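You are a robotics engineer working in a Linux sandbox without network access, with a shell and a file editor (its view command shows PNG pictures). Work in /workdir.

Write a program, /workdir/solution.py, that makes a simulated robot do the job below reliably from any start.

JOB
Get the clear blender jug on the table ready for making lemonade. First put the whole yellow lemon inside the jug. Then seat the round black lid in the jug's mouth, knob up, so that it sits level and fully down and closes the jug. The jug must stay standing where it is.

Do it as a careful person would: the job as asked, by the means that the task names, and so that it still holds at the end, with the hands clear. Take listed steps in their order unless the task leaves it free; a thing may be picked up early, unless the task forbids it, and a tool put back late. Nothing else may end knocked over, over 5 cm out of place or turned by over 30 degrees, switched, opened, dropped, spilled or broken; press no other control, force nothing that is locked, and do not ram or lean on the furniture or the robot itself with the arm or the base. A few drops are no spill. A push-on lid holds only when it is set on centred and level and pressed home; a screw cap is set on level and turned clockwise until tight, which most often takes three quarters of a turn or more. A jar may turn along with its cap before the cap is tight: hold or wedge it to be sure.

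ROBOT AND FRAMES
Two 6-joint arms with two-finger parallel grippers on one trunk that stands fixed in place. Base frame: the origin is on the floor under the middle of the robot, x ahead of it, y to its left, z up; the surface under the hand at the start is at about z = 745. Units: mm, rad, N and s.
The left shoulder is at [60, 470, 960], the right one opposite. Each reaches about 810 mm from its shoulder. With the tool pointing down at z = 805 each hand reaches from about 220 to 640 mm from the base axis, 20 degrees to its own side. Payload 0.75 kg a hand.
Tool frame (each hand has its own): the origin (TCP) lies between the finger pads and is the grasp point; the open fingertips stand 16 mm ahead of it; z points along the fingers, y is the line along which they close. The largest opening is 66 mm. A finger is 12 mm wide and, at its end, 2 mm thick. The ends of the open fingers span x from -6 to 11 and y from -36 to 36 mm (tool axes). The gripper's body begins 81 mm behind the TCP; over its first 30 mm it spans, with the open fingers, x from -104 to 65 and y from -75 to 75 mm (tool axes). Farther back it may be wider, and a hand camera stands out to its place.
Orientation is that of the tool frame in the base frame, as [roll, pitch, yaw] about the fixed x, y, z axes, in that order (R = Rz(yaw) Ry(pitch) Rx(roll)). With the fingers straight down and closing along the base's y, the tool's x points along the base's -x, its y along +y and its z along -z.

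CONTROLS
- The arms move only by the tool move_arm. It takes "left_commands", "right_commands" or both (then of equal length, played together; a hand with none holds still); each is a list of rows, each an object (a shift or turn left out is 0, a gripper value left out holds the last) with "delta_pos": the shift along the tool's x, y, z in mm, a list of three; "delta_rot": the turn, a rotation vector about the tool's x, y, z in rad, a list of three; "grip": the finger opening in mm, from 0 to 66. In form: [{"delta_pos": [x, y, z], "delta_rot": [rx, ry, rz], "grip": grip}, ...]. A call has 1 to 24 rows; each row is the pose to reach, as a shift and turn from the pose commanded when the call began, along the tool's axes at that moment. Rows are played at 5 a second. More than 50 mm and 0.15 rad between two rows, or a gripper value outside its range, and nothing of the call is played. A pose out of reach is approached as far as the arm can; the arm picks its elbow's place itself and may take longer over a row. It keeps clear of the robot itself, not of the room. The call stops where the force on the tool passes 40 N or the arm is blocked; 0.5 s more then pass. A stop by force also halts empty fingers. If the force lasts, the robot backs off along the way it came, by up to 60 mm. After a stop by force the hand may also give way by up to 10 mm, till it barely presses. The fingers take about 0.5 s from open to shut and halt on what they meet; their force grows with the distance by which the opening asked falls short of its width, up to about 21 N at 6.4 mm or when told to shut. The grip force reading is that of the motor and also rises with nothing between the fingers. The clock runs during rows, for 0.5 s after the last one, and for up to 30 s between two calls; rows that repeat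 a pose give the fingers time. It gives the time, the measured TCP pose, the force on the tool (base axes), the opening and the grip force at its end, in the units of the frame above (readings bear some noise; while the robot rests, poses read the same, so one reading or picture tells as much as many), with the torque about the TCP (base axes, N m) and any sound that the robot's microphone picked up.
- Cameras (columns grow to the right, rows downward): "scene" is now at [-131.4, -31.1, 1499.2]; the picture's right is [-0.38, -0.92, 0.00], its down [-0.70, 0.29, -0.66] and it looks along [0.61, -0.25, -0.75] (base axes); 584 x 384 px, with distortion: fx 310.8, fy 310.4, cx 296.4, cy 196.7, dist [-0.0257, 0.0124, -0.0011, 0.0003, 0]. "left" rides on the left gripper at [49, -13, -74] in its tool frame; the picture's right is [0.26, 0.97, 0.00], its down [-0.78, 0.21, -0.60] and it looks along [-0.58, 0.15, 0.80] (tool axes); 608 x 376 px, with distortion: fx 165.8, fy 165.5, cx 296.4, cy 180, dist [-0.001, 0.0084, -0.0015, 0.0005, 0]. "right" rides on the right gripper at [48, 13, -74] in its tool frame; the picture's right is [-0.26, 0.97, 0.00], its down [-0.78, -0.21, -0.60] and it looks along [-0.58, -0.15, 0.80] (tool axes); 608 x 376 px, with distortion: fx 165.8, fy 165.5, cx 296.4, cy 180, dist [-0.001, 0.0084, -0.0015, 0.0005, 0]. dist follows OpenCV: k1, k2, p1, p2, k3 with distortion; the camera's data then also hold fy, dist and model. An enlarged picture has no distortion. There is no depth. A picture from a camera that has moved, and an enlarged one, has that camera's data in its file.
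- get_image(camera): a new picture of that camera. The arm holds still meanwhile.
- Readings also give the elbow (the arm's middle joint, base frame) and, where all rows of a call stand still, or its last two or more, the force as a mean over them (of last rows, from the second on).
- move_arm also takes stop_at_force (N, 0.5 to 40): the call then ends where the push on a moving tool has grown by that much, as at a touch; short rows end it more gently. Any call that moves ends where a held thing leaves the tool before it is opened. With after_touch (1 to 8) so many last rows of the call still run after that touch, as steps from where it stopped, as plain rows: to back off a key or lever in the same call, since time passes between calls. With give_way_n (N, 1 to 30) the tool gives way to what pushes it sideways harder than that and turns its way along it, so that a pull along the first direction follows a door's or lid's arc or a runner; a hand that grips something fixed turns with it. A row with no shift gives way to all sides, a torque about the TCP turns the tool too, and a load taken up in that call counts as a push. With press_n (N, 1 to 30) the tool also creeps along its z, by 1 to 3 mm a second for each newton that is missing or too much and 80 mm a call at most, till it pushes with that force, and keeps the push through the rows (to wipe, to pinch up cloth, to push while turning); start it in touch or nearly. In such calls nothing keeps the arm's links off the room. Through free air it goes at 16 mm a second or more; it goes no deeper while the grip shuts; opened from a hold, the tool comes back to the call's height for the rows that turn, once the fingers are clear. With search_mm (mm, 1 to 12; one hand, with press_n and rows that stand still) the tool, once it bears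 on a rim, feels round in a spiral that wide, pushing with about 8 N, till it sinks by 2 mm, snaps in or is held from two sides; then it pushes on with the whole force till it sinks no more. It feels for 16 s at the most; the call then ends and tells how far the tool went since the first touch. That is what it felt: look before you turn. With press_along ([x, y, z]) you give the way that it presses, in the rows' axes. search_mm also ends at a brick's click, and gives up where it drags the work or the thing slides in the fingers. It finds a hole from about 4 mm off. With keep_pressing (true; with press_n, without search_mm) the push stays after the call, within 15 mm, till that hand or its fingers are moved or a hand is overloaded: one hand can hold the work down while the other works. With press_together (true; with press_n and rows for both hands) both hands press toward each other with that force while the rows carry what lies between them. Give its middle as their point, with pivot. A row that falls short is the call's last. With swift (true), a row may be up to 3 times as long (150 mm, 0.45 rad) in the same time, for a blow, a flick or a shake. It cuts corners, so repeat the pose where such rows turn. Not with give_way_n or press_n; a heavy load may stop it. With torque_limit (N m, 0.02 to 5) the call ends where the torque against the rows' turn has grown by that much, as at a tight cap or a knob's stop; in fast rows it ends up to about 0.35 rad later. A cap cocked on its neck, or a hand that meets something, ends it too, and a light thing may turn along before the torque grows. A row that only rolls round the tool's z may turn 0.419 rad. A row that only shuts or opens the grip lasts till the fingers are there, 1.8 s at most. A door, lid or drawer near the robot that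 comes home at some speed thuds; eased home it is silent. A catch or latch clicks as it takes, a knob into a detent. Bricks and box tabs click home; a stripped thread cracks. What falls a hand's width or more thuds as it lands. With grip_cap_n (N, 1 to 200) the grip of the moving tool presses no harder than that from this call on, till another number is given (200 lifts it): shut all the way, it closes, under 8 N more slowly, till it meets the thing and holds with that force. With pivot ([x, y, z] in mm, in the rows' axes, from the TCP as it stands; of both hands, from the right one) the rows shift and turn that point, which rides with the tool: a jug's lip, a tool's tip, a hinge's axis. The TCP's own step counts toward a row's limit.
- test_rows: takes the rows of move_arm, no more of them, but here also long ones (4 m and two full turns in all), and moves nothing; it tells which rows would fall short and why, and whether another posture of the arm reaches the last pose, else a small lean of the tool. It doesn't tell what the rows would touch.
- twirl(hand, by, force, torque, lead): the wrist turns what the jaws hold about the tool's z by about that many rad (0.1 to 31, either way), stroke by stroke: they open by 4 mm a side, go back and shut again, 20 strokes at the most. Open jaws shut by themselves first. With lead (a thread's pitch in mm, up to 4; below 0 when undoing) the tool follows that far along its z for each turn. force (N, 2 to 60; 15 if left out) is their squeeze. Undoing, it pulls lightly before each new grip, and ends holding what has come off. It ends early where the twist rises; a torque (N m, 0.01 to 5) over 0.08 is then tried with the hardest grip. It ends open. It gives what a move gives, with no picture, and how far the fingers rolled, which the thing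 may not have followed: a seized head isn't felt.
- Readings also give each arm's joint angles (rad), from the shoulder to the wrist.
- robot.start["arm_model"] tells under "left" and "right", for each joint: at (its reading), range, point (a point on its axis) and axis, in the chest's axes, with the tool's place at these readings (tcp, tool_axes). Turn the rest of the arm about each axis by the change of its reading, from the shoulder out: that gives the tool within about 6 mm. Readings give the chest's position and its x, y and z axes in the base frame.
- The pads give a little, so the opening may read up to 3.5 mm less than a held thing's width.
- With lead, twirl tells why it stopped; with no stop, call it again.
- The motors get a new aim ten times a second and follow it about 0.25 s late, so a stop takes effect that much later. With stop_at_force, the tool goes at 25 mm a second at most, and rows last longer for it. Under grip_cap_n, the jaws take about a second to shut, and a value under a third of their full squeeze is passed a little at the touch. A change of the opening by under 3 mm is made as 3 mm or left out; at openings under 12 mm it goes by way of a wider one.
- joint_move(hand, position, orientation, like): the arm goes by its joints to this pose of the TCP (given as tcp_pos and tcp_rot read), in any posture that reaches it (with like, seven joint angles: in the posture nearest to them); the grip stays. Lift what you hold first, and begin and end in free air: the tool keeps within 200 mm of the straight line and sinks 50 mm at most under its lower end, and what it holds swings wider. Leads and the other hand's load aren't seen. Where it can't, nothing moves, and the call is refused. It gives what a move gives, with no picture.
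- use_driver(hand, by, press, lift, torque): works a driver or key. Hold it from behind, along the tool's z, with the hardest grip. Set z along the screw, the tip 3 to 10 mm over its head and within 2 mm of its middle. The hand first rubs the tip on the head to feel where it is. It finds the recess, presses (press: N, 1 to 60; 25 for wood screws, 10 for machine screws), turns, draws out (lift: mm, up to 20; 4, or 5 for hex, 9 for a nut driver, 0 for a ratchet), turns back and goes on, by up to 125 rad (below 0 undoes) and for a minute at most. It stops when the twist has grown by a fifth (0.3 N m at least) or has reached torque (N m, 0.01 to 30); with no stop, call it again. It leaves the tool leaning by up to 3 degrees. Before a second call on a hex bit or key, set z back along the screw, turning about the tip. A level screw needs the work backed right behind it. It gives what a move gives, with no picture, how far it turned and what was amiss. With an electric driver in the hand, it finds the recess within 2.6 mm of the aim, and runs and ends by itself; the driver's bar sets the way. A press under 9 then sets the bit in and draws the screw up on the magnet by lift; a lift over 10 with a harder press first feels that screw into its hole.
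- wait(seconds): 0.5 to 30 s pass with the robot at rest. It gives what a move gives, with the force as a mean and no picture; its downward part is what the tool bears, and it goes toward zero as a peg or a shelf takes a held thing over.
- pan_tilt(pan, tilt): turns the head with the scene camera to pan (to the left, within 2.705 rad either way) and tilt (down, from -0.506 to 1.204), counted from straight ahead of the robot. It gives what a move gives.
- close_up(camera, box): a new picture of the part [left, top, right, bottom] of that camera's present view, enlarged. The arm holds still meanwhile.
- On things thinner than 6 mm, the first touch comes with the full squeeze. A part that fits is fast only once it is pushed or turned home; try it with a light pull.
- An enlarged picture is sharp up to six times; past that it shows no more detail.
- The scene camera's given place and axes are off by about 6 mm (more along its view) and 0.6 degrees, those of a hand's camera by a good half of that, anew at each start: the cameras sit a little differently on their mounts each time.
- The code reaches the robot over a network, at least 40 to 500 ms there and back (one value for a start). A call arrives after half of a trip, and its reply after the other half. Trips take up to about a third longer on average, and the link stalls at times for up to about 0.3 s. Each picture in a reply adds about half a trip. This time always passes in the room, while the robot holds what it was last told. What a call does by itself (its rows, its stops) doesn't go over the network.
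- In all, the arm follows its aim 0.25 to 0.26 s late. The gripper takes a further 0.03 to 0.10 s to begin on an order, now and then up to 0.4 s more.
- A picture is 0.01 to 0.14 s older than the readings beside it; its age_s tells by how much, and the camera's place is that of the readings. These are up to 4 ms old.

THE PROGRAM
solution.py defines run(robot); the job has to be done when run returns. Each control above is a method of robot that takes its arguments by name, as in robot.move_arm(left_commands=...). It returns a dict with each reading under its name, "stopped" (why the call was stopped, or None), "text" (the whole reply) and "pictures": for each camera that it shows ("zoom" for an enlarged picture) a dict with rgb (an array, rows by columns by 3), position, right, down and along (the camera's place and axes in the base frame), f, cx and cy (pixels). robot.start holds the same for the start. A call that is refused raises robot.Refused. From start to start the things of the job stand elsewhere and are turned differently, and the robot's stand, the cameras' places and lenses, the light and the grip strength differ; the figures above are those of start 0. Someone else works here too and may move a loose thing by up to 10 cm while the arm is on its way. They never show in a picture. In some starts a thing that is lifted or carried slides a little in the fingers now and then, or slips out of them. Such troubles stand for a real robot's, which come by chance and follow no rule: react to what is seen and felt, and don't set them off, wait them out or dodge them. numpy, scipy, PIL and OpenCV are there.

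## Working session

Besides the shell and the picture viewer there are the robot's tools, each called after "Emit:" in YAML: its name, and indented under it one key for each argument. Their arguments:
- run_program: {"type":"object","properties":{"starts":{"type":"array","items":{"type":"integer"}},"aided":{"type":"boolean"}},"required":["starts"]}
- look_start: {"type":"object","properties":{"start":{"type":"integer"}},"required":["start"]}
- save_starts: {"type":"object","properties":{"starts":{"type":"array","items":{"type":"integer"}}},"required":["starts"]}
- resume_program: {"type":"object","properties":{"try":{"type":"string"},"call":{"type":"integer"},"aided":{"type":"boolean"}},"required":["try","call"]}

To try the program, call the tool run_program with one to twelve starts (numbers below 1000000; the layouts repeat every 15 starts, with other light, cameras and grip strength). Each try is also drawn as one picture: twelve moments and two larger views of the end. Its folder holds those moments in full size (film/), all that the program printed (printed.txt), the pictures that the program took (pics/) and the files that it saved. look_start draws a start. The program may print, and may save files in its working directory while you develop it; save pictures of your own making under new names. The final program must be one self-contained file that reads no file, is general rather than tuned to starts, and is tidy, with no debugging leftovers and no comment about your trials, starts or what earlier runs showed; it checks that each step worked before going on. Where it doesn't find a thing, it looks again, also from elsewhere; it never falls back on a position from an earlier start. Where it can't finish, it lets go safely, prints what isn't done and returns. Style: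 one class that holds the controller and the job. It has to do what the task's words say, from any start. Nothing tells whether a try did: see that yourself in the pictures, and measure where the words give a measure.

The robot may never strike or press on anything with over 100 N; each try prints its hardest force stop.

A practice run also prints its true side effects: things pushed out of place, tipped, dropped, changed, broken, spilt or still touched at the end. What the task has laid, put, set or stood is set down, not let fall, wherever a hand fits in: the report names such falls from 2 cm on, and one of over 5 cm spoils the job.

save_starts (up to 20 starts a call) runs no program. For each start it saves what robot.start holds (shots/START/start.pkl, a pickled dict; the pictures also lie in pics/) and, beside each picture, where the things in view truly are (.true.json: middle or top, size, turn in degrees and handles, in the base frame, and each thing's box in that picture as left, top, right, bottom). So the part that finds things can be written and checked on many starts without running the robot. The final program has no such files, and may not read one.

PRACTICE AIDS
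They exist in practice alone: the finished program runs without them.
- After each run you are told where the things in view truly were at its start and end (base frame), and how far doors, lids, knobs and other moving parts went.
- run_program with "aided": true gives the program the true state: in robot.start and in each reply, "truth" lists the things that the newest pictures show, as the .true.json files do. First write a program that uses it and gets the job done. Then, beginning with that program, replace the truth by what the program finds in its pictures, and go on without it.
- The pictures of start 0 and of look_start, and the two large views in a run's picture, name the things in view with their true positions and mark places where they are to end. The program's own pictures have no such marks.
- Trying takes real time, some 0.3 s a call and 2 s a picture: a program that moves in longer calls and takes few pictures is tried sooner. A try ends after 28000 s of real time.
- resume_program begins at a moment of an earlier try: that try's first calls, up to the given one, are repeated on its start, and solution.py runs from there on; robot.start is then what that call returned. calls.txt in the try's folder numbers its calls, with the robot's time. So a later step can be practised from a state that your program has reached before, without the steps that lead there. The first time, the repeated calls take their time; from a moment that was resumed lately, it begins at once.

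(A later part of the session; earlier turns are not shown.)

View /workdir/v/m0.png

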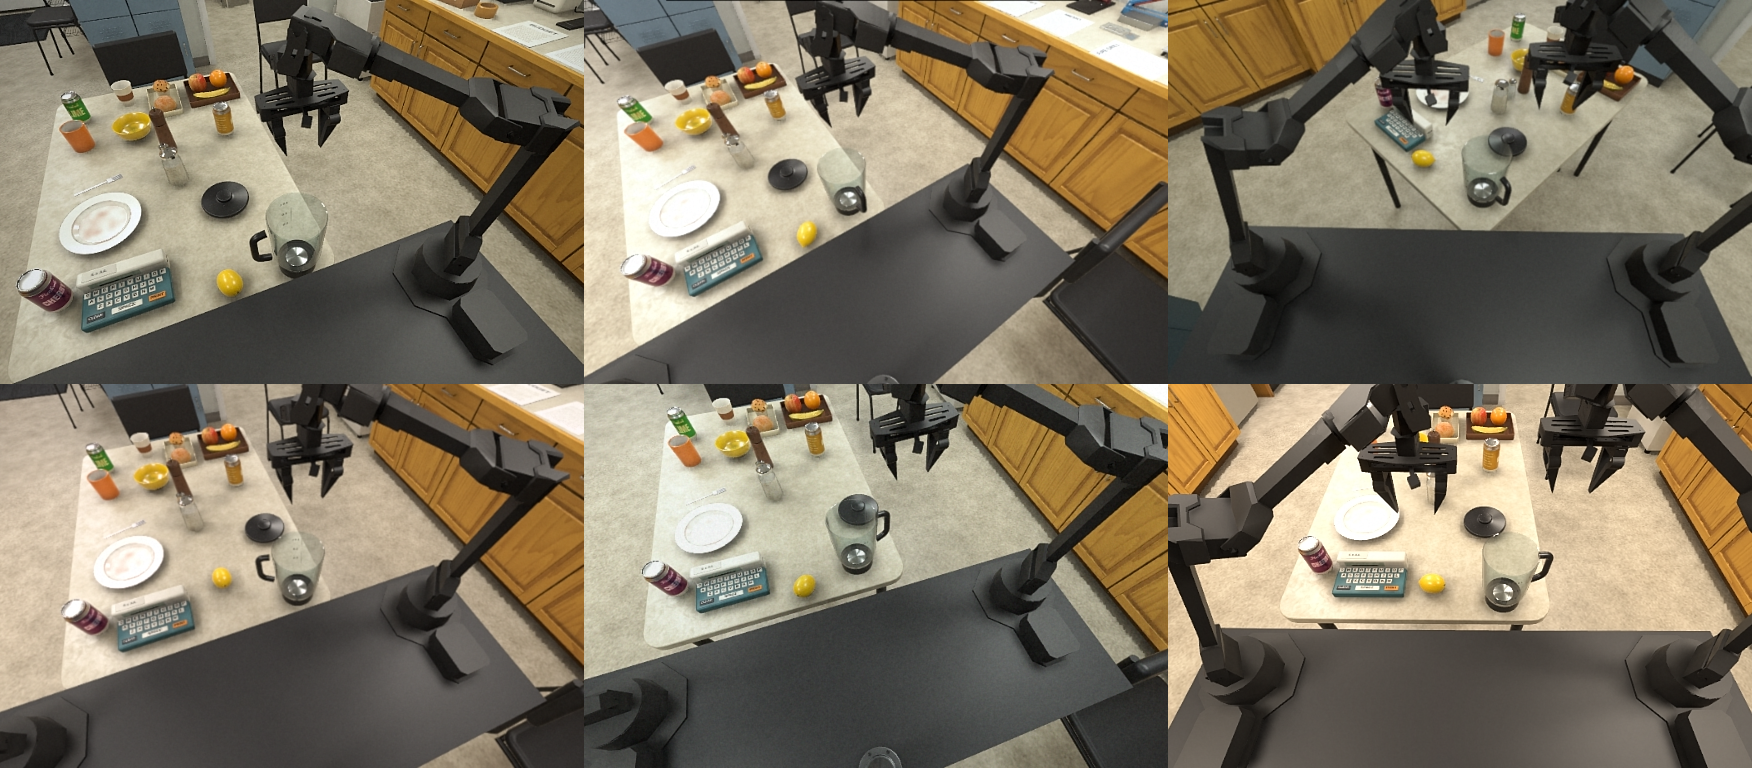

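View /workdir/v/m1.png

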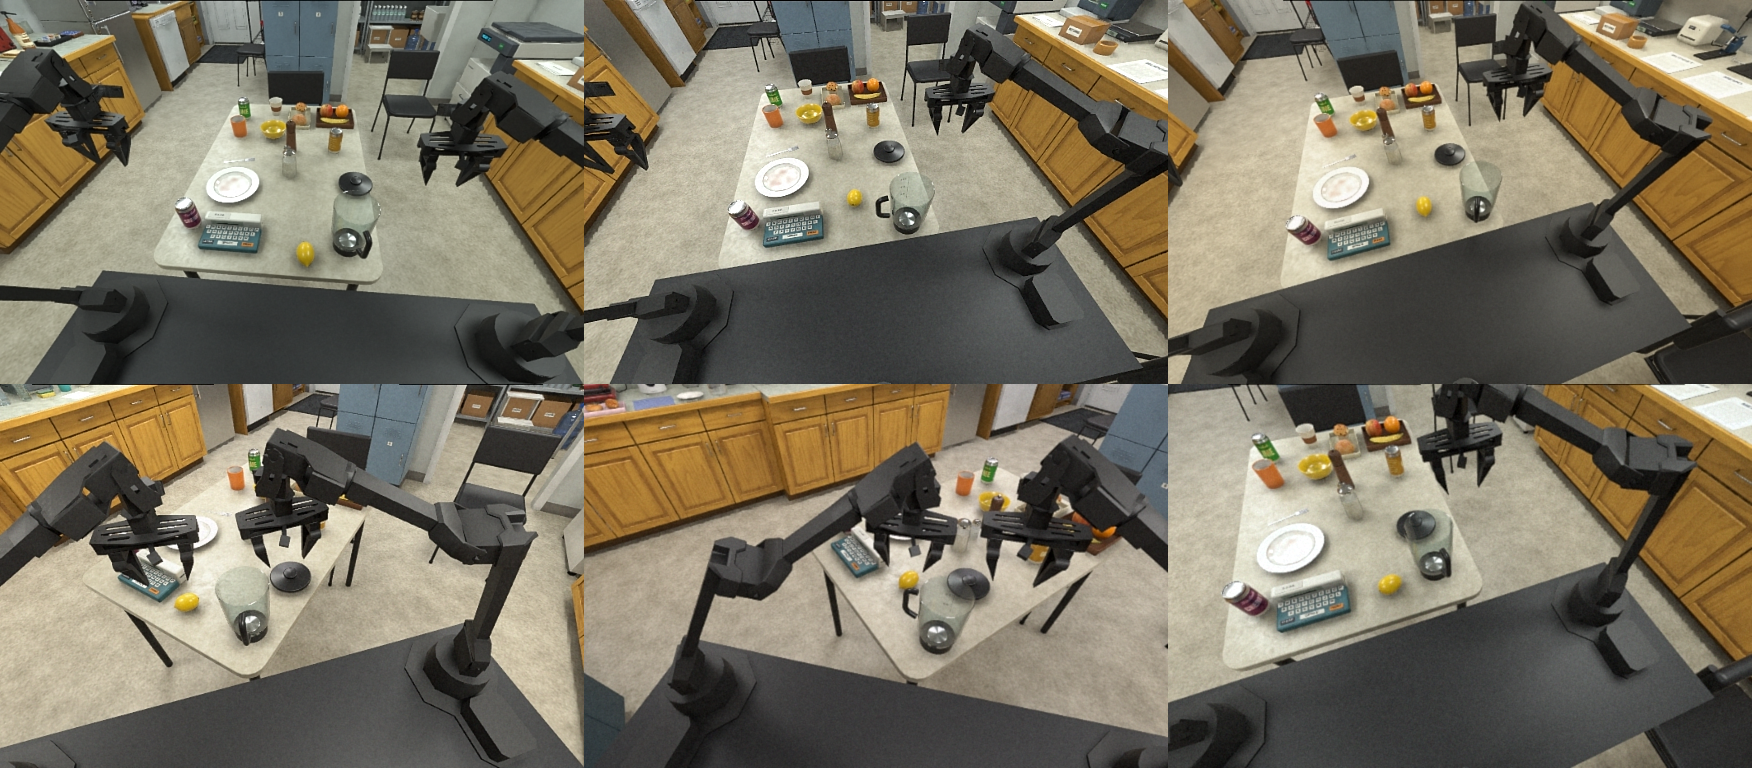

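View /workdir/v/m2.png

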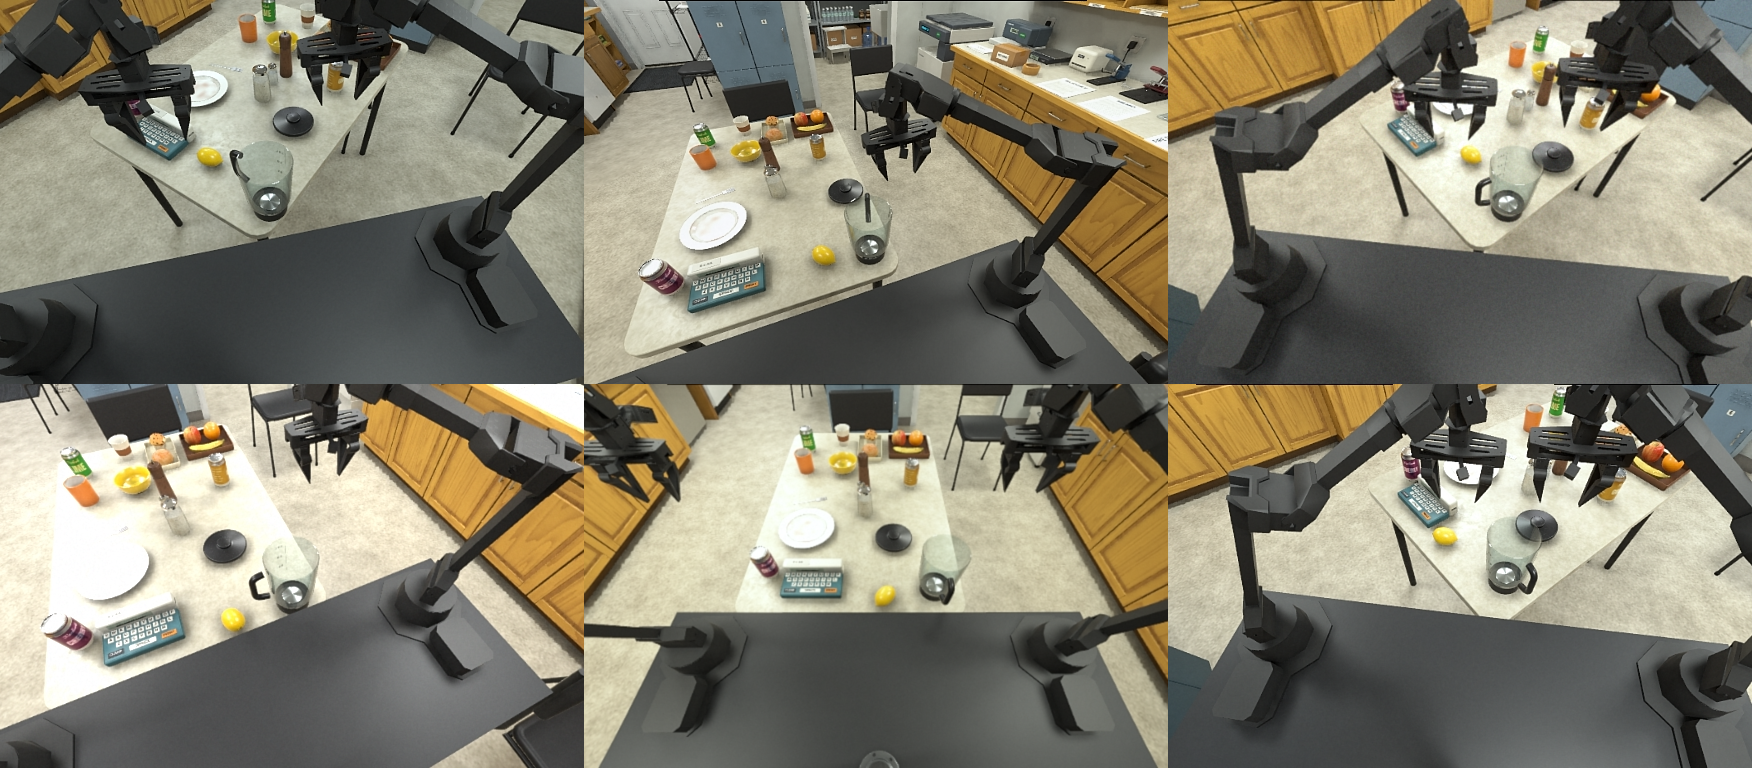

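```bash
cd /workdir; cat > dev.py <<'E'
import numpy as np, cv2, pickle
from scipy.spatial.transform import Rotation as Rot
def project(pic,P):
    P=np.atleast_2d(P)-pic['position']
    x=P@pic['right'];y=P@pic['down'];z=P@pic['along']
    x=x/z;y=y/z
    d=pic.get('dist')
    if d is not None:
        r2=x*x+y*y;k=1+d[0]*r2+d[1]*r2**2+d[4]*r2**3
        x,y=x*k+2*d[2]*x*y+d[3]*(r2+2*x*x),y*k+d[2]*(r2+2*y*y)+2*d[3]*x*y
    return np.c_[pic['cx']+pic['f']*x,pic['cy']+pic.get('fy',pic['f'])*y]
E
cat > solution.py <<'E'
import numpy as np, cv2, pickle
from scipy.spatial.transform import Rotation as Rot
def project(pic,P):
    P=np.atleast_2d(P)-pic['position']
    x=P@pic['right'];y=P@pic['down'];z=P@pic['along']
    return np.c_[pic['cx']+pic['f']*x/z,pic['cy']+pic['f']*y/z]
def down(yaw):
    return Rot.from_euler('z',yaw).as_matrix()@np.diag([-1.,1,-1])
class C:
    def __init__(s,robot):
        s.r=robot; s.last=robot.start; s.log=[]
        s.cmd={h:s.pose(h) for h in('left','right')}
    def pose(s,h):
        return np.array(s.last[h+'_tcp_pos']),Rot.from_euler('xyz',s.last[h+'_tcp_rot']).as_matrix()
    def go(s,h,p,R,grip=None,step=30,**kw):
        p0,R0=s.cmd[h]
        d=R0.T@(np.array(p)-p0); w=Rot.from_matrix(R0.T@R).as_rotvec()
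        n=int(max(1,np.ceil(np.linalg.norm(d)/step),np.ceil(np.linalg.norm(w)/.13)))
        rows=[dict(delta_pos=list(d*i/n),delta_rot=list(w*i/n)) for i in range(1,n+1)]
        if grip is not None:
            for r in rows: r['grip']=grip
        s.last=s.r.move_arm(**{h+'_commands':rows},**kw)
        s.cmd[h]=(np.array(p,float),R)
        q,Q=s.pose(h)
        print('go',h,np.round(p),'err',np.round(q-p,1),np.round(np.degrees(Rot.from_matrix(Q@R.T).as_rotvec()),1),s.last[h+'_contact_force'],s.last['stopped'],list(s.last['pictures']))
        s.log.append(s.last)
def run(robot):
    c=C(robot)
    T={t['name']:t for t in robot.start['truth']} if isinstance(robot.start['truth'],list) else None
    print(robot.start['truth'][:4])
    pic=robot.start['pictures']['scene']
    for n,w in(('lemon',30),('blender jug',60),('blender lid',36)):
        u=project(pic,T[n]['centre'])[0]
        r=robot.close_up(camera='scene',box=[u[0]-w*1.5,u[1]-w,u[0]+w*1.5,u[1]+w])
        print(r['text'],{k:(v if k!='rgb' else v.shape) for k,v in r['pictures']['zoom'].items()})
        c.log.append(r)
    lid=np.array(T['blender lid']['centre']);jug=np.array(T['blender jug']['centre']);lem=np.array(T['lemon']['centre'])
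    c.go('right',[264,-193,1060],down(0.7))
    print(c.last['text'])
    c.log.append(robot.get_image(camera='right'))
    c.go('right',[lid[0],lid[1],1000],down(0.7))
    c.log.append(robot.get_image(camera='right'))
    c.go('right',[lid[0],lid[1],880],down(0.7))
    c.log.append(robot.get_image(camera='right'))
    c.go('right',[lid[0],lid[1],820],down(0.7))
    c.log.append(robot.get_image(camera='right'))
    c.log.append(robot.close_up(camera='right',box=[200,80,440,240]))
    c.go('right',[lid[0],lid[1],1050],down(0.7))
    c.go('right',[lem[0]+20,lem[1],1050],down(0.7))
    c.log.append(robot.get_image(camera='right'))
    pickle.dump(c.log,open('log.pkl','wb'))
E
```

```text
(no output)
```

Emit:
run_program:
  starts: [0]
  aided: true

```text
start 0: the program ran to its end; ended at 15 s after 15 calls; force stops 0; side effects: none; picture: runs/002_start0/film.png
truly, at the start (base frame, mm): lemon middle [261.0, -7.0, 773.0], turned -161.0 degrees; blender jug middle [263.0, -168.0, 848.0], turned 92.0 degrees; blender lid middle [544.0, -64.0, 764.0], turned -47.0 degrees; empty cherry can middle [380.0, 400.0, 806.0], turned -40.0 degrees; label maker q key middle [352.0, 325.0, 774.0], slid to -0.0 (shut 0.0, open 2.0); label maker a key middle [332.0, 315.0, 774.0], slid to -0.0 (shut 0.0, open 2.0); label maker clear key middle [288.0, 305.0, 774.0], slid to -0.0 (shut 0.0, open 2.0); label maker w key middle [352.0, 305.0, 774.0], slid to -0.0 (shut 0.0, open 2.0); label maker z key middle [312.0, 295.0, 774.0], slid to -0.0 (shut 0.0, open 2.0); label maker s key middle [332.0, 295.0, 774.0], slid to -0.0 (shut 0.0, open 2.0); label maker e key middle [352.0, 285.0, 774.0], slid to -0.0 (shut 0.0, open 2.0); label maker x key middle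 [312.0, 275.0, 774.0], slid to -0.0 (shut 0.0, open 2.0); label maker d key middle [332.0, 275.0, 774.0], slid to -0.0 (shut 0.0, open 2.0); label maker r key middle [352.0, 265.0, 774.0], slid to -0.0 (shut 0.0, open 2.0); label maker c key middle [312.0, 255.0, 774.0], slid to -0.0 (shut 0.0, open 2.0); label maker f key middle [332.0, 255.0, 774.0], slid to -0.0 (shut 0.0, open 2.0)
truly, at the end (base frame, mm): lemon middle [261.0, -7.0, 773.0], turned -161.0 degrees; blender jug middle [263.0, -168.0, 848.0], turned 92.0 degrees; blender lid middle [548.0, -115.0, 764.0], turned -47.0 degrees; label maker print key middle [288.0, 165.0, 774.0], slid to -0.0 (shut 0.0, open 2.0); label maker l key middle [332.0, 155.0, 774.0], slid to -0.0 (shut 0.0, open 2.0); label maker p key middle [352.0, 145.0, 774.0], slid to -0.0 (shut 0.0, open 2.0); label maker m key middle [312.0, 175.0, 774.0], slid to -0.0 (shut 0.0, open 2.0); label maker k key middle [332.0, 175.0, 774.0], slid to -0.0 (shut 0.0, open 2.0); label maker o key middle [352.0, 165.0, 774.0], slid to -0.0 (shut 0.0, open 2.0); label maker n key middle [312.0, 195.0, 774.0], slid to -0.0 (shut 0.0, open 2.0); label maker j key middle [332.0, 195.0, 774.0], slid to -0.0 (shut 0.0, open 2.0); label maker i key middle [352.0, 185.0, 774.0], slid to -0.0 (shut 0.0, open 2.0); label maker b key middle [312.0, 215.0, 774.0], slid to -0.0 (shut 0.0, open 2.0); empty cherry can middle [380.0, 400.0, 806.0], turned -40.0 degrees; label maker h key middle [332.0, 215.0, 774.0], slid to -0.0 (shut 0.0, open 2.0); label maker u key middle [352.0, 205.0, 774.0], slid to -0.0 (shut 0.0, open 2.0)
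truly, parts that move: label maker q key slides from 0 (shut) to 2 (open) mm: -0 at the start, -0 to -0 on the way, -0 at the end; label maker a key slides from 0 (shut) to 2 (open) mm: -0 at the start, -0 to -0 on the way, -0 at the end; label maker clear key slides from 0 (shut) to 2 (open) mm: -0 at the start, -0 to -0 on the way, -0 at the end; label maker w key slides from 0 (shut) to 2 (open) mm: -0 at the start, -0 to -0 on the way, -0 at the end; label maker z key slides from 0 (shut) to 2 (open) mm: -0 at the start, -0 to -0 on the way, -0 at the end; label maker s key slides from 0 (shut) to 2 (open) mm: -0 at the start, -0 to -0 on the way, -0 at the end; label maker e key slides from 0 (shut) to 2 (open) mm: -0 at the start, -0 to -0 on the way, -0 at the end; label maker x key slides from 0 (shut) to 2 (open) mm: -0 at the start, -0 to -0 on the way, -0 at the end
 'tilt': 0, 'foot_top_z': [745.0, 784.0], 'handles': [[544.0, -64.0, 778.0]]}, {'name': 'empty cherry can', 'centre': [380.0, 400.0, 806.0], 'size': [66.0, 66.0, 122.0], 'yaw': -40.0, 'tilt': 0, 'foot_top_z': [745.0, 867.0]}]
6.32 times; it has an f, cx and cy of its own {'position': array([-131.4,  -31.1, 1499.2]), 'right': array([-0.3801, -0.9249,  0.    ]), 'down': array([-0.6976,  0.2867, -0.6566]), 'along': array([ 0.6073, -0.2496, -0.7542]), 'f': 1963.8, 'cx': 726.1, 'cy': -340.2, 'age_s': 0.042, 'rgb': (385, 584, 3)}
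3.19 times; it has an f, cx and cy of its own {'position': array([-131.4,  -31.1, 1499.2]), 'right': array([-0.3801, -0.9249,  0.    ]), 'down': array([-0.6976,  0.2867, -0.6566]), 'along': array([ 0.6073, -0.2496, -0.7542]), 'f': 990.1, 'cx': 322.5, 'cy': 44.7, 'age_s': 0.033, 'rgb': (385, 584, 3)}
5.32 times; it has an f, cx and cy of its own {'position': array([-131.4,  -31.1, 1499.2]), 'right': array([-0.3801, -0.9249,  0.    ]), 'down': array([-0.6976,  0.2867, -0.6566]), 'along': array([ 0.6073, -0.2496, -0.7542]), 'f': 1653.1, 'cx': 678.1, 'cy': 188.4, 'age_s': 0.034, 'rgb': (385, 584, 3)}
go right [ 264 -193 1060] err [ 1.4  1.4 -3.3] [-0.6  0.2 -0.6] [9.6, 12.4, 6.6] None []
clock: 2.7
left_tcp_pos: [300.0, 470.3, 1157.5]
left_tcp_rot: [3.137, -0.009, -3.14]
left_contact_force: [0.5, 1.5, 0.6]
left_ft_torque: [-0.08, -0.05, -0.04]
left_opening: 66.0
left_finger_force: 0.0
left_joint angles: [0.003, -0.337, 0.0, 1.588, -0.005, 1.901, 0.002]
left_elbow: [16.9, 470.1, 1263.0]
right_tcp_pos: [265.4, -191.6, 1056.7]
right_tcp_rot: [-3.136, -0.01, -2.452]
right_contact_force: [9.6, 12.4, 6.6]
right_ft_torque: [-0.27, 0.21, -0.04]
right_opening: 66.0
right_finger_force: 0.0
right_joint angles: [0.937, -0.037, 0.0, 1.627, -0.003, 1.564, 0.246]
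right_elbow: [89.0, -431.2, 1262.0]
right joints allow a turn about the tool's z of: [2.793, -3.142]
chest position: [-0.0, 0.0, 960.1]
chest axes: [[1.0, 0.0, 0.0], [0.0, 1.0, 0.0], [0.0, 0.0, 1.0]]
head pan, tilt: [-0.389, 0.855]
go right [ 544.  -64. 1000.] err [-78.9 -35.9  14.9] [-0.   0.1 -0.2] [-8.6, -7.6, -1.7] None []
go right [544. -64. 880.] err [-77.9 -35.1   8.4] [-0.6  0.8 -0.2] [14.3, 12.9, 2.6] None []
go right [544. -64. 820.] err [-75.5 -33.   21.8] [ 0.3 -0.2 -0.2] [5.1, 4.4, 5.0] None []
go right [ 544.  -64. 1050.] err [-79.5 -36.3 -32.7] [-0.   0.1 -0.1] [-7.4, -6.1, -1.3] None []
go right [ 281.   -7. 1050.] err [-76.4 -32.9 -42.4] [-1.5  0.3 -0.1] [6.8, 21.3, 5.9] None []
```

```bash
cd /workdir; ls runs/002_start0 runs/002_start0/pics; cat runs/002_start0/calls.txt | cut -c1-200; cat > mont.py <<'E'
import sys
from PIL import Image
out=sys.argv[1]; cols=int(sys.argv[2]); fs=sys.argv[3:]
ims=[Image.open(f).convert('RGB') for f in fs]
w=max(i.width for i in ims);h=max(i.height for i in ims)
W=Image.new('RGB',(w*cols,h*((len(ims)+cols-1)//cols)))
for k,i in enumerate(ims): W.paste(i,(w*(k%cols),h*(k//cols)))
W.save(out)
E
python3 mont.py v/a.png 3 $(ls runs/002_start0/pics/*.png | tail -n +4)
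```

```text
runs/002_start0:
calls.txt
film
film.png
log.pkl
pics
printed.txt
solution.py

runs/002_start0/pics:
000_left.json
000_left.png
000_right.json
000_right.png
000_scene.json
000_scene.png
001_zoom.json
001_zoom.png
002_zoom.json
002_zoom.png
003_zoom.json
003_zoom.png
005_right.json
005_right.png
008_right.json
008_right.png
010_right.json
010_right.png
012_right.json
012_right.png
013_zoom.json
013_zoom.png
017_right.json
017_right.png
1 0.1 s close_up
2 0.4 s close_up
3 0.7 s close_up
4 2.7 s move_arm
5 3.0 s get_image
6 5.7 s move_arm
7 5.9 s get_image
8 7.5 s move_arm
9 7.7 s get_image
10 8.9 s move_arm
11 9.1 s get_image
12 9.4 s close_up
13 11.6 s move_arm
14 14.2 s move_arm
15 14.4 s get_image
```

View /workdir/v/a.png

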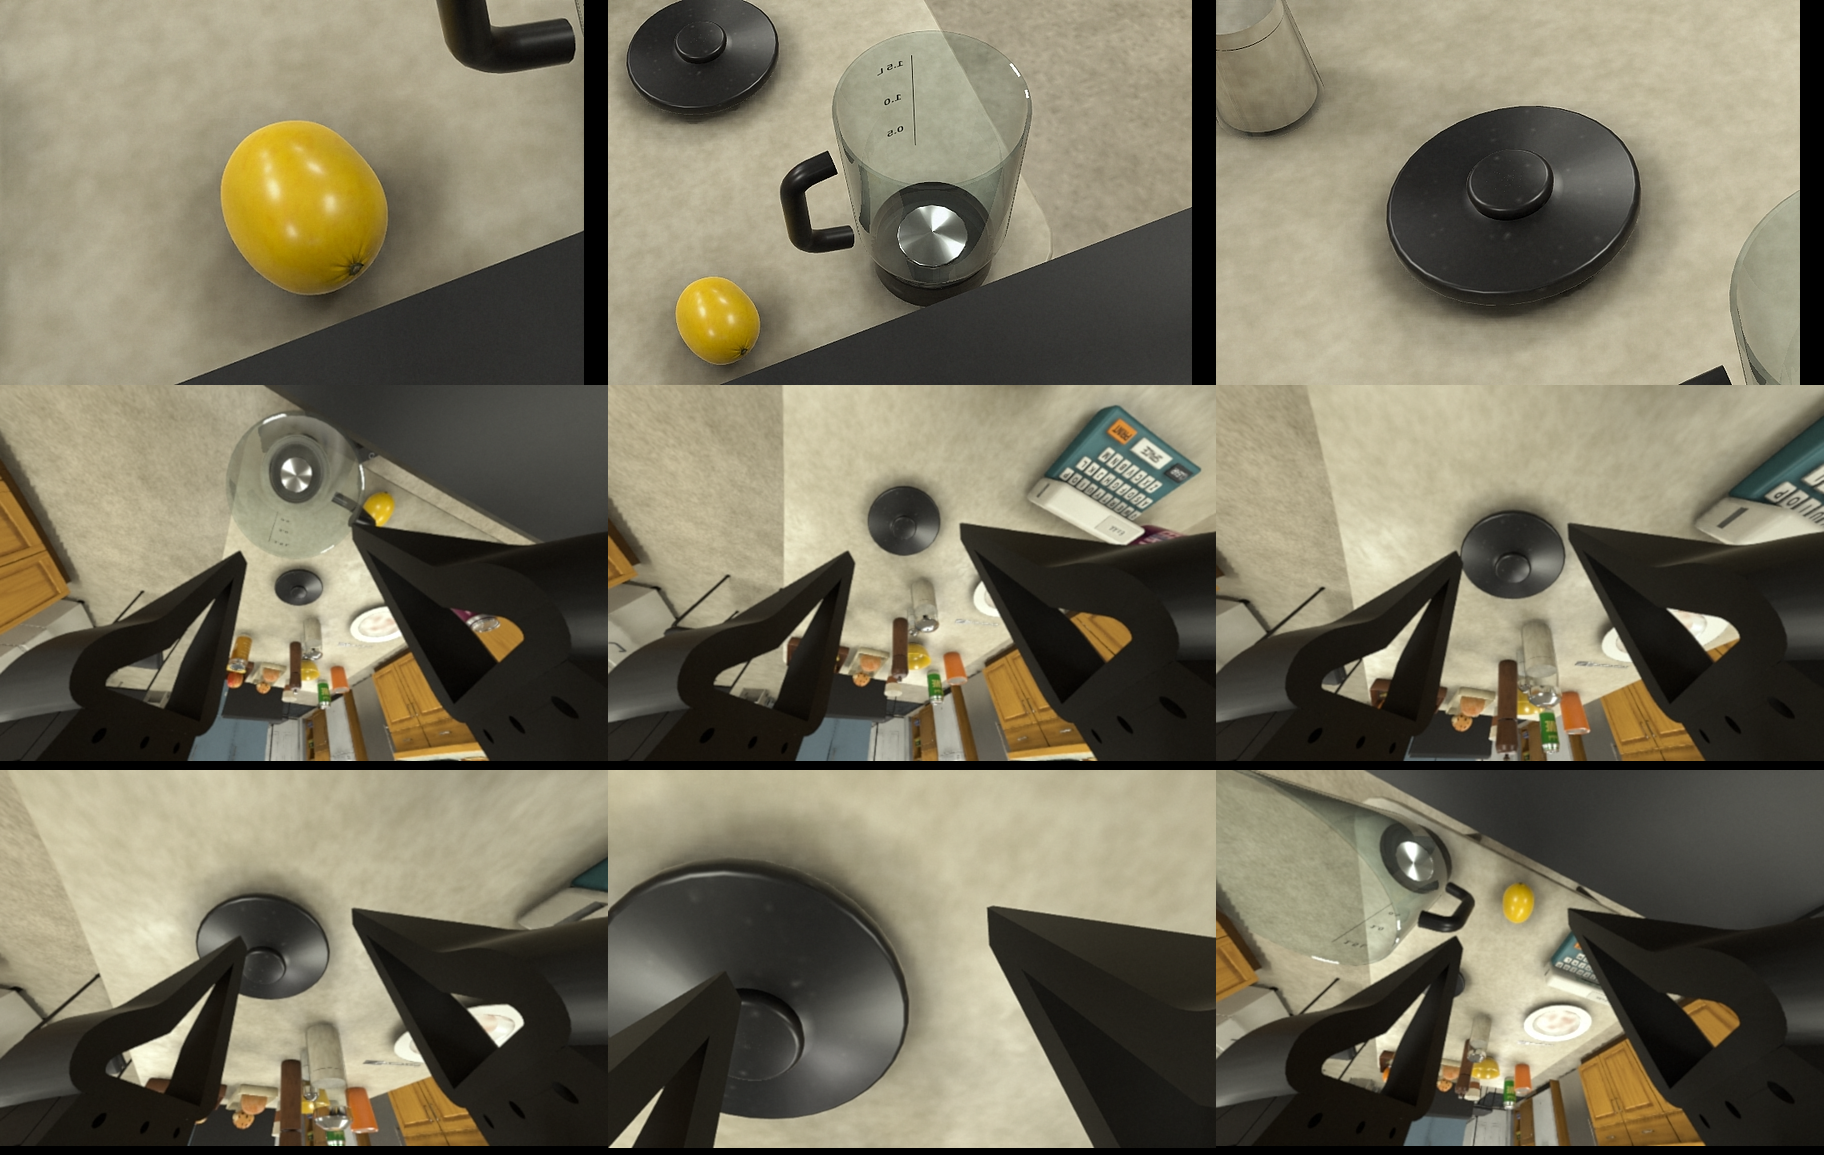

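```bash
cd /workdir; cat > dev.py <<'E'
import numpy as np, cv2, pickle
from scipy.spatial.transform import Rotation as Rot
def project(pic,P):
    P=np.atleast_2d(P)-pic['position']
    x=P@pic['right'];y=P@pic['down'];z=P@pic['along']
    x=x/z;y=y/z
    d=pic.get('dist')
    if d is not None:
        r2=x*x+y*y;k=1+d[0]*r2+d[1]*r2**2+d[4]*r2**3
        x,y=x*k+2*d[2]*x*y+d[3]*(r2+2*x*x),y*k+d[2]*(r2+2*y*y)+2*d[3]*x*y
    return np.c_[pic['cx']+pic['f']*x,pic['cy']+pic.get('fy',pic['f'])*y]
SH={'left':np.array([60,470,960.]),'right':np.array([60,-470,960.])}
def ori(h,p,tilt,spin=0):
    d=np.array(p)-SH[h]; yaw=np.arctan2(d[1],d[0])
    return Rot.from_euler('ZYZ',[yaw,-np.radians(tilt),np.radians(spin)]).as_matrix()@np.diag([-1.,1,-1])
def reach(h,p,R): return np.linalg.norm(np.array(p)-200*R[:,2]-SH[h])
class C:
    def __init__(s,robot):
        s.r=robot; s.last=robot.start; s.log=[]; s.T={}
        s.note(robot.start,'start')
        s.cmd={h:s.pose(h) for h in('left','right')}
    def note(s,r,tag):
        for t in r.get('truth') or []: s.T[t['name']]=t
        if 'left_tcp_pos' in r: s.last=r
        r=dict(r); r['tag']=tag; r['T']={k:v for k,v in s.T.items()}; r['state']={k:v for k,v in s.last.items() if k not in('pictures','truth','arm_model')}
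        s.log.append(r); return r
    def pose(s,h):
        return np.array(s.last[h+'_tcp_pos']),Rot.from_euler('xyz',s.last[h+'_tcp_rot']).as_matrix()
    def go(s,h,p,R,grip=None,step=25,hold=0,**kw):
        p0,R0=s.cmd[h]
        d=R0.T@(np.array(p)-p0); w=Rot.from_matrix(R0.T@R).as_rotvec()
        n=int(max(1,np.ceil(np.linalg.norm(d)/step),np.ceil(np.linalg.norm(w)/.13)))
        rows=[dict(delta_pos=list(d*min(i,n)/n),delta_rot=list(w*min(i,n)/n)) for i in range(1,n+1+hold)]
        if grip is not None:
            for r in rows: r['grip']=grip
        s.note(s.r.move_arm(**{h+'_commands':rows},**kw),'go')
        s.cmd[h]=(np.array(p,float),R)
        s.show(h,'go')
    def show(s,h,tag):
        p,R=s.cmd[h];q,Q=s.pose(h)
        print(tag,h,np.round(p),'reach',round(reach(h,p,R)),'err',np.round(q-p,1),np.round(np.degrees(Rot.from_matrix(Q@R.T).as_rotvec()),1),'F',s.last[h+'_contact_force'],'op',s.last[h+'_opening'],s.last[h+'_finger_force'],s.last['stopped'],[l for l in s.last['text'].split('\n') if not l.startswith(('left','right','chest','head','clock'))])
    def wait(s,h,t):
        s.note(s.r.wait(seconds=t),'wait'); s.show(h,'wait')
    def img(s,cam,tag=''):
        return s.note(s.r.get_image(camera=cam),tag)['pictures'][cam]
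    def zoom(s,cam,box,tag=''):
        return s.note(s.r.close_up(camera=cam,box=[float(b) for b in box]),tag+':'+cam)['pictures']['zoom']
    def zoomat(s,cam,P,rad,tag=''):
        pic=s.img(cam,tag); u=project(pic,P)[0]; w=rad*pic['f']/np.linalg.norm(np.array(P)-pic['position'])
        H,W=pic['rgb'].shape[:2]
        return s.zoom(cam,[max(0,u[0]-w*W/H),max(0,u[1]-w),min(W,u[0]+w*W/H),min(H,u[1]+w)],tag)
    def save(s): pickle.dump(s.log,open('log.pkl','wb'))
E
cat > solution.py <<'E'
import sys; sys.path.insert(0,'/workdir')
from dev import *
def run(robot):
    c=C(robot)
    try: job(c,robot)
    finally: c.save()
def job(c,robot):
    h='right'
    lid=np.array(c.T['blender lid']['centre'])
    p=np.r_[lid[:2]-[60,40],1020]; c.go(h,p,ori(h,p,25)); c.wait(h,1); c.img(h)
    p=np.r_[lid[:2],900]; c.go(h,p,ori(h,p,25)); c.wait(h,1); c.img(h); c.img('scene')
    lid=np.array(c.T['blender lid']['centre']); print(lid)
    p=np.r_[lid[:2],850]; R=ori(h,p,25); c.go(h,p,R); c.wait(h,1); c.img(h)
    for d in ([2,0,0],[4,0,0],[6,0,0],[10,0,0],[8,0,0],[6,0,0],[4,0,0],[0,0,0],[0,0,-2],[0,0,-4],[0,0,-8],[0,0,-12],[0,0,-10],[0,0,-8],[0,0,-4],[0,0,0],[0,2,0],[0,4,0],[0,8,0],[0,4,0],[0,0,0]):
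        c.go(h,p+d,R,hold=2)
    c.zoomat(h,lid,90)
    rad=(lid-SH[h])*[1,1,0]; rad/=np.linalg.norm(rad)
    p=np.r_[lid[:2],835]-rad*110; c.go(h,p,ori(h,p,35)); c.zoomat(h,lid,90)
    c.zoomat('scene',lid+[0,0,100],200)
E
```

```text
(no output)
```

Emit:
run_program:
  starts: [0]
  aided: true

```text
start 0: the program ran to its end; ended at 43 s after 38 calls; force stops 0; side effects: none; picture: runs/003_start0/film.png
truly, at the start (base frame, mm): lemon middle [261.0, -7.0, 773.0], turned -161.0 degrees; blender jug middle [263.0, -168.0, 848.0], turned 92.0 degrees; blender lid middle [544.0, -64.0, 764.0], turned -47.0 degrees; empty cherry can middle [380.0, 400.0, 806.0], turned -40.0 degrees; label maker q key middle [352.0, 325.0, 774.0], slid to -0.0 (shut 0.0, open 2.0); label maker a key middle [332.0, 315.0, 774.0], slid to -0.0 (shut 0.0, open 2.0); label maker clear key middle [288.0, 305.0, 774.0], slid to -0.0 (shut 0.0, open 2.0); label maker w key middle [352.0, 305.0, 774.0], slid to -0.0 (shut 0.0, open 2.0); label maker z key middle [312.0, 295.0, 774.0], slid to -0.0 (shut 0.0, open 2.0); label maker s key middle [332.0, 295.0, 774.0], slid to -0.0 (shut 0.0, open 2.0); label maker e key middle [352.0, 285.0, 774.0], slid to -0.0 (shut 0.0, open 2.0); label maker x key middle [312.0, 275.0, 774.0], slid to -0.0 (shut 0.0, open 2.0); label maker d key middle [332.0, 275.0, 774.0], slid to -0.0 (shut 0.0, open 2.0); label maker r key middle [352.0, 265.0, 774.0], slid to -0.0 (shut 0.0, open 2.0); label maker c key middle [312.0, 255.0, 774.0], slid to -0.0 (shut 0.0, open 2.0); label maker f key middle [332.0, 255.0, 774.0], slid to -0.0 (shut 0.0, open 2.0)
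truly, at the end (base frame, mm): lemon middle [261.0, -7.0, 773.0], turned -161.0 degrees; blender jug middle [263.0, -168.0, 848.0], turned 92.0 degrees; blender lid middle [544.0, -64.0, 764.0], turned -47.0 degrees; label maker p key middle [352.0, 145.0, 774.0], slid to -0.0 (shut 0.0, open 2.0); sugar pourer middle [700.0, 60.0, 812.0], turned -90.0 degrees; label maker l key middle [332.0, 155.0, 774.0], slid to -0.0 (shut 0.0, open 2.0); label maker o key middle [352.0, 165.0, 774.0], slid to -0.0 (shut 0.0, open 2.0); label maker k key middle [332.0, 175.0, 774.0], slid to -0.0 (shut 0.0, open 2.0); label maker i key middle [352.0, 185.0, 774.0], slid to -0.0 (shut 0.0, open 2.0); label maker m key middle [312.0, 175.0, 774.0], slid to -0.0 (shut 0.0, open 2.0); label maker print key middle [288.0, 165.0, 774.0], slid to -0.0 (shut 0.0, open 2.0); label maker j key middle [332.0, 195.0, 774.0], slid to -0.0 (shut 0.0, open 2.0); label maker u key middle [352.0, 205.0, 774.0], slid to -0.0 (shut 0.0, open 2.0); label maker n key middle [312.0, 195.0, 774.0], slid to -0.0 (shut 0.0, open 2.0); empty cherry can middle [380.0, 400.0, 806.0], turned -40.0 degrees; label maker h key middle [332.0, 215.0, 774.0], slid to -0.0 (shut 0.0, open 2.0)
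truly, parts that move: label maker q key slides from 0 (shut) to 2 (open) mm: -0 at the start, -0 to -0 on the way, -0 at the end; label maker a key slides from 0 (shut) to 2 (open) mm: -0 at the start, -0 to -0 on the way, -0 at the end; label maker clear key slides from 0 (shut) to 2 (open) mm: -0 at the start, -0 to -0 on the way, -0 at the end; label maker w key slides from 0 (shut) to 2 (open) mm: -0 at the start, -0 to -0 on the way, -0 at the end; label maker z key slides from 0 (shut) to 2 (open) mm: -0 at the start, -0 to -0 on the way, -0 at the end; label maker s key slides from 0 (shut) to 2 (open) mm: -0 at the start, -0 to -0 on the way, -0 at the end; label maker e key slides from 0 (shut) to 2 (open) mm: -0 at the start, -0 to -0 on the way, -0 at the end; label maker x key slides from 0 (shut) to 2 (open) mm: -0 at the start, -0 to -0 on the way, -0 at the end
-0.1 -1.1] [0.  0.3 0.3] F [-19.8, -16.1, -0.2] op 66.0 0.1 None []
go right [548. -64. 850.] reach 555 err [-2.8 -0.2 -0.7] [0.1 0.2 0.2] F [-19.3, -15.9, 0.5] op 66.0 0.0 None []
go right [550. -64. 850.] reach 556 err [-2.3  0.3 -0.4] [0.  0.3 0.2] F [-18.2, -14.2, 0.3] op 66.0 0.0 None []
go right [554. -64. 850.] reach 559 err [-2.   0.  -0.6] [0.  0.3 0.2] F [-21.0, -16.6, 0.8] op 66.0 0.0 None []
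go right [552. -64. 850.] reach 558 err [ 0.1  0.1 -0.5] [0.  0.3 0.2] F [-6.2, -5.3, 2.5] op 66.0 0.1 None []
go right [550. -64. 850.] reach 556 err [ 0.7  0.3 -2.8] [-0.1  0.5  0.2] F [10.8, 7.4, 3.2] op 66.0 0.0 None []
go right [548. -64. 850.] reach 555 err [ 0.8  0.  -5.7] [-0.2  0.6  0.2] F [11.9, 10.0, 2.3] op 66.0 0.1 None []
go right [544. -64. 850.] reach 552 err [ -1.2  -1.5 -15.7] [-0.7  1.3  0.2] F [18.9, 14.3, -1.6] op 66.0 0.1 None []
go right [544. -64. 848.] reach 552 err [ -1.7  -1.8 -14.8] [-0.7  1.3  0.2] F [10.8, 9.0, -3.2] op 66.0 0.0 None []
go right [544. -64. 846.] reach 551 err [ -1.2  -1.  -12.5] [-0.6  1.   0.2] F [15.1, 12.4, -0.4] op 66.0 0.1 None []
go right [544. -64. 842.] reach 551 err [-0.8 -0.6 -9. ] [-0.3  0.9  0.2] F [14.2, 10.8, 1.2] op 66.0 0.1 None []
go right [544. -64. 838.] reach 550 err [-1.1 -0.9 -7.6] [-0.2  0.7  0.2] F [12.5, 10.2, 1.8] op 66.0 0.1 None []
go right [544. -64. 840.] reach 551 err [-1.5 -1.  -9.7] [-0.3  0.8  0.2] F [-3.5, -2.7, -1.5] op 66.0 0.1 None []
go right [544. -64. 842.] reach 551 err [ -2.   -1.4 -11.6] [-0.5  1.   0.2] F [-6.5, -6.1, -2.1] op 66.0 0.1 None []
go right [544. -64. 846.] reach 551 err [ -3.   -2.2 -15.7] [-0.7  1.3  0.2] F [-11.7, -8.6, -3.8] op 66.0 0.1 None []
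go right [544. -64. 850.] reach 552 err [ -3.3  -2.5 -19. ] [-0.9  1.6  0.3] F [-1.9, -1.7, -4.9] op 66.0 0.2 None []
go right [544. -62. 850.] reach 553 err [ -2.7  -3.5 -16.6] [-0.8  1.4  0.2] F [-9.4, -8.8, -4.0] op 66.0 0.1 None []
go right [544. -60. 850.] reach 554 err [ -2.5  -3.5 -13.5] [-0.8  1.2  0.2] F [-10.5, -10.1, -3.9] op 66.0 0.1 None []
go right [544. -56. 850.] reach 557 err [-0.7 -2.8 -6.3] [-0.3  0.7  0.2] F [-16.8, -14.3, -2.0] op 66.0 0.1 None []
go right [544. -60. 850.] reach 554 err [-1.9  0.1 -9. ] [-0.4  0.8  0.2] F [10.2, 9.3, 0.4] op 66.0 0.1 None []
go right [544. -64. 850.] reach 552 err [ -2.1  -0.5 -14.1] [-0.8  1.2  0.1] F [9.2, 8.5, -2.3] op 66.0 0.1 None []
go right [ 460. -135.  835.] reach 409 err [ -1.5  -0.4 -12.9] [-0.9  1.5 -0. ] F [13.4, 9.5, -5.9] op 66.0 0.1 None []
```

```bash
cd /workdir; cat >> dev.py <<'E'
class Kin:
    def __init__(s,m,chest=(0,0,960)):
        s.at=np.array(m['at']);s.pt=np.array(m['point'])+chest;s.ax=np.array(m['axis']);s.tcp=np.array(m['tcp'])+chest;s.R=np.array(m['tool_axes']).T
        s.J=[0,1,3,4,5,6]
    def fk(s,q):
        R=np.eye(3);t=np.zeros(3);P=[];A=[]
        for j,a in zip(s.J,q):
            P.append(R@s.pt[j]+t);A.append(R@s.ax[j])
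            r=Rot.from_rotvec(s.ax[j]/np.linalg.norm(s.ax[j])*(a-s.at[j])).as_matrix()
            t=t+R@(s.pt[j]-r@s.pt[j]);R=R@r
        return R@s.tcp+t,R@s.R,np.array(P),np.array(A)
    def ik(s,p,R,q):
        q=np.array(q,float)
        for _ in range(30):
            t,Q,P,A=s.fk(q)
            e=np.r_[p-t,Rot.from_matrix(R@Q.T).as_rotvec()*200]
            J=np.r_[np.cross(A,t-P).T,A.T*200]
            q+=np.linalg.solve(J.T@J+np.eye(6),J.T@e)
            if np.linalg.norm(e)<.01:break
        return q
E
cat > an1.py <<'E'
from dev import *
import re
np.set_printoptions(suppress=True,linewidth=200,precision=1)
L=pickle.load(open('runs/003_start0/log.pkl','rb'))
K=Kin(L[0]['arm_model']['right'])
lines=[l for l in open('runs/003_start0/printed.txt') if l.startswith(('go','wait'))]
G=[r for r in L if r['tag'] in('go','wait')]
lid=np.array([544,-64.])
ps=[np.r_[lid-[60,40],1020]]*2+[np.r_[lid,900]]*2+[np.r_[lid,850]]*2
Rs=[ori('right',p,25) for p in ps]
for d in ([2,0,0],[4,0,0],[6,0,0],[10,0,0],[8,0,0],[6,0,0],[4,0,0],[0,0,0],[0,0,-2],[0,0,-4],[0,0,-8],[0,0,-12],[0,0,-10],[0,0,-8],[0,0,-4],[0,0,0],[0,2,0],[0,4,0],[0,8,0],[0,4,0],[0,0,0]):
    ps.append(ps[5]+d);Rs.append(Rs[5])
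for r,p,R in zip(G,ps,Rs):
    q=np.array(r['right_joint angles'])[K.J]
    t,Q,_,_=K.fk(q)
    qc=K.ik(p,R,q)
    qm=K.ik(np.array(r['right_tcp_pos']),Rot.from_euler('xyz',r['right_tcp_rot']).as_matrix(),q)
    print(r['tag'],'fkerr',t-r['right_tcp_pos'],'qc',qc*1000,'q-qc',(qm-qc)*1000)
E
python3 an1.py; python3 mont.py v/a.png 3 $(ls runs/003_start0/pics/*zoom.png)
```

```text
go fkerr [ 0.1 -0.1  0.1] qc [ 712.3  417.  1184.1   -0.2 1104.9   -0.6] q-qc [ 2.2 -9.6 14.4 -5.7  7.5  6. ]
wait fkerr [-0.1  0.2  0.5] qc [ 712.3  417.  1184.1   -0.2 1104.9   -0.6] q-qc [-0.9 -8.3 13.1 -0.9  3.5  0.9]
go fkerr [ 0.3 -0.3  0.2] qc [698.1 772.4 973.3  -0.2 960.3  -0.6] q-qc [ 0.3 -9.  16.6  6.   4.8 -6.4]
wait fkerr [ 0.  -0.3  0.6] qc [698.1 772.4 973.3  -0.2 960.3  -0.6] q-qc [-0.  -6.8 13.7  6.2  1.5 -6.9]
go fkerr [-0.  -0.1 -1.2] qc [ 698.1  825.3 1045.4   -0.2  835.3   -0.6] q-qc [-0.  -7.9  0.8  6.9  2.5 -7.9]
wait fkerr [-0.2  0.1 -0.1] qc [ 698.1  825.3 1045.4   -0.2  835.3   -0.6] q-qc [-0.1 -6.   2.5  5.8 -0.1 -5.5]
go fkerr [ 0.4 -0.3  0.1] qc [ 695.8  831.8 1033.1    1.2  841.1   -3.6] q-qc [ 0.8 -4.4 11.2  6.4 -3.5 -6.8]
go fkerr [-0.3  0.1 -0.2] qc [ 693.5  838.3 1020.6    2.5  847.1   -6.5] q-qc [ 1.4 -7.8 17.1  4.9 -7.9 -3.5]
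go fkerr [-0.5  0.1 -0.1] qc [ 691.2  844.9 1008.     3.7  853.1   -9.5] q-qc [ 1.5 -4.   8.1  4.8 -0.7 -3.2]
go fkerr [-0.5  0.2 -0.2] qc [686.6 858.4 982.    6.2 865.6 -15.2] q-qc [ 0.8 -3.7  8.3  5.2 -1.1 -4.1]
go fkerr [-0.6  0.1 -0.3] qc [688.9 851.6 995.1   5.  859.3 -12.4] q-qc [-1.5  3.6 -6.1  6.4  6.  -7. ]
go fkerr [ 0.3 -0.4  0.5] qc [ 691.2  844.9 1008.     3.7  853.1   -9.5] q-qc [ -2.3  11.8 -15.    8.1  10.7  -8.8]
go fkerr [-0.1  0.4  0.2] qc [ 693.5  838.3 1020.6    2.5  847.1   -6.5] q-qc [ -3.2  16.9 -15.7   9.9   9.2 -10.9]
go fkerr [-0.1 -0.4 -0.4] qc [ 698.1  825.3 1045.4   -0.2  835.3   -0.6] q-qc [ -2.9  30.2 -10.7   9.9   6.8 -10.8]
go fkerr [ 0.2 -0.3 -0.1] qc [ 698.1  827.9 1047.4   -0.2  830.6   -0.6] q-qc [ -2.8  26.8  -7.1   9.9   6.8 -10.7]
go fkerr [-0. -0. -0.] qc [ 698.1  830.6 1049.4   -0.2  826.    -0.6] q-qc [-1.9 23.6 -7.3  8.1  4.2 -8.7]
go fkerr [-0.1 -0.1  0.6] qc [ 698.1  835.9 1053.1   -0.2  816.9   -0.6] q-qc [ -2.2  18.   -7.6   9.7   4.9 -10.1]
go fkerr [0.3 0.2 1.1] qc [ 698.1  841.4 1056.6   -0.2  807.9   -0.6] q-qc [ -2.2  12.6  -1.2   9.9   1.  -10.4]
go fkerr [ 0.3 -0.1  0.9] qc [ 698.1  838.6 1054.9   -0.2  812.4   -0.6] q-qc [-1.9 15.3  0.5  9.7 -1.4 -9.9]
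go fkerr [ 0.2 -0.1  0.5] qc [ 698.1  835.9 1053.1   -0.2  816.9   -0.6] q-qc [-1.9 17.7  1.3  9.6 -0.7 -9.8]
go fkerr [ 0.2 -0.1  0.5] qc [ 698.1  830.6 1049.4   -0.2  826.    -0.6] q-qc [-1.8 23.1  3.2  9.5  0.1 -9.6]
go fkerr [ 0.2 -0.1  0.4] qc [ 698.1  825.3 1045.4   -0.2  835.3   -0.6] q-qc [ -2.2  28.8   2.4  10.6   0.2 -12.4]
go fkerr [ 0.2 -0.5  0. ] qc [ 700.9  830.7 1035.1   -1.8  840.2    3. ] q-qc [ -4.   22.6   6.5  10.6  -0.8 -12.2]
go fkerr [ 0.1  0.4 -0. ] qc [ 703.7  836.2 1024.6   -3.3  845.2    6.6] q-qc [-3.5 16.2  9.   7.7 -0.9 -9.7]
go fkerr [ 0.5 -0.7  0.3] qc [ 709.2  847.3 1003.3   -6.4  855.4   13.6] q-qc [ -4.6   6.2   6.4   8.3  -0.3 -11.1]
go fkerr [ 0.7 -0.5  0.7] qc [ 703.7  836.2 1024.6   -3.3  845.2    6.6] q-qc [ 0.8 16.  -3.7  5.3  3.1 -4.3]
go fkerr [ 0.4 -0.1  0.5] qc [ 698.1  825.3 1045.4   -0.2  835.3   -0.6] q-qc [ 0.4 26.5 -8.5  5.   6.4 -3.5]
```

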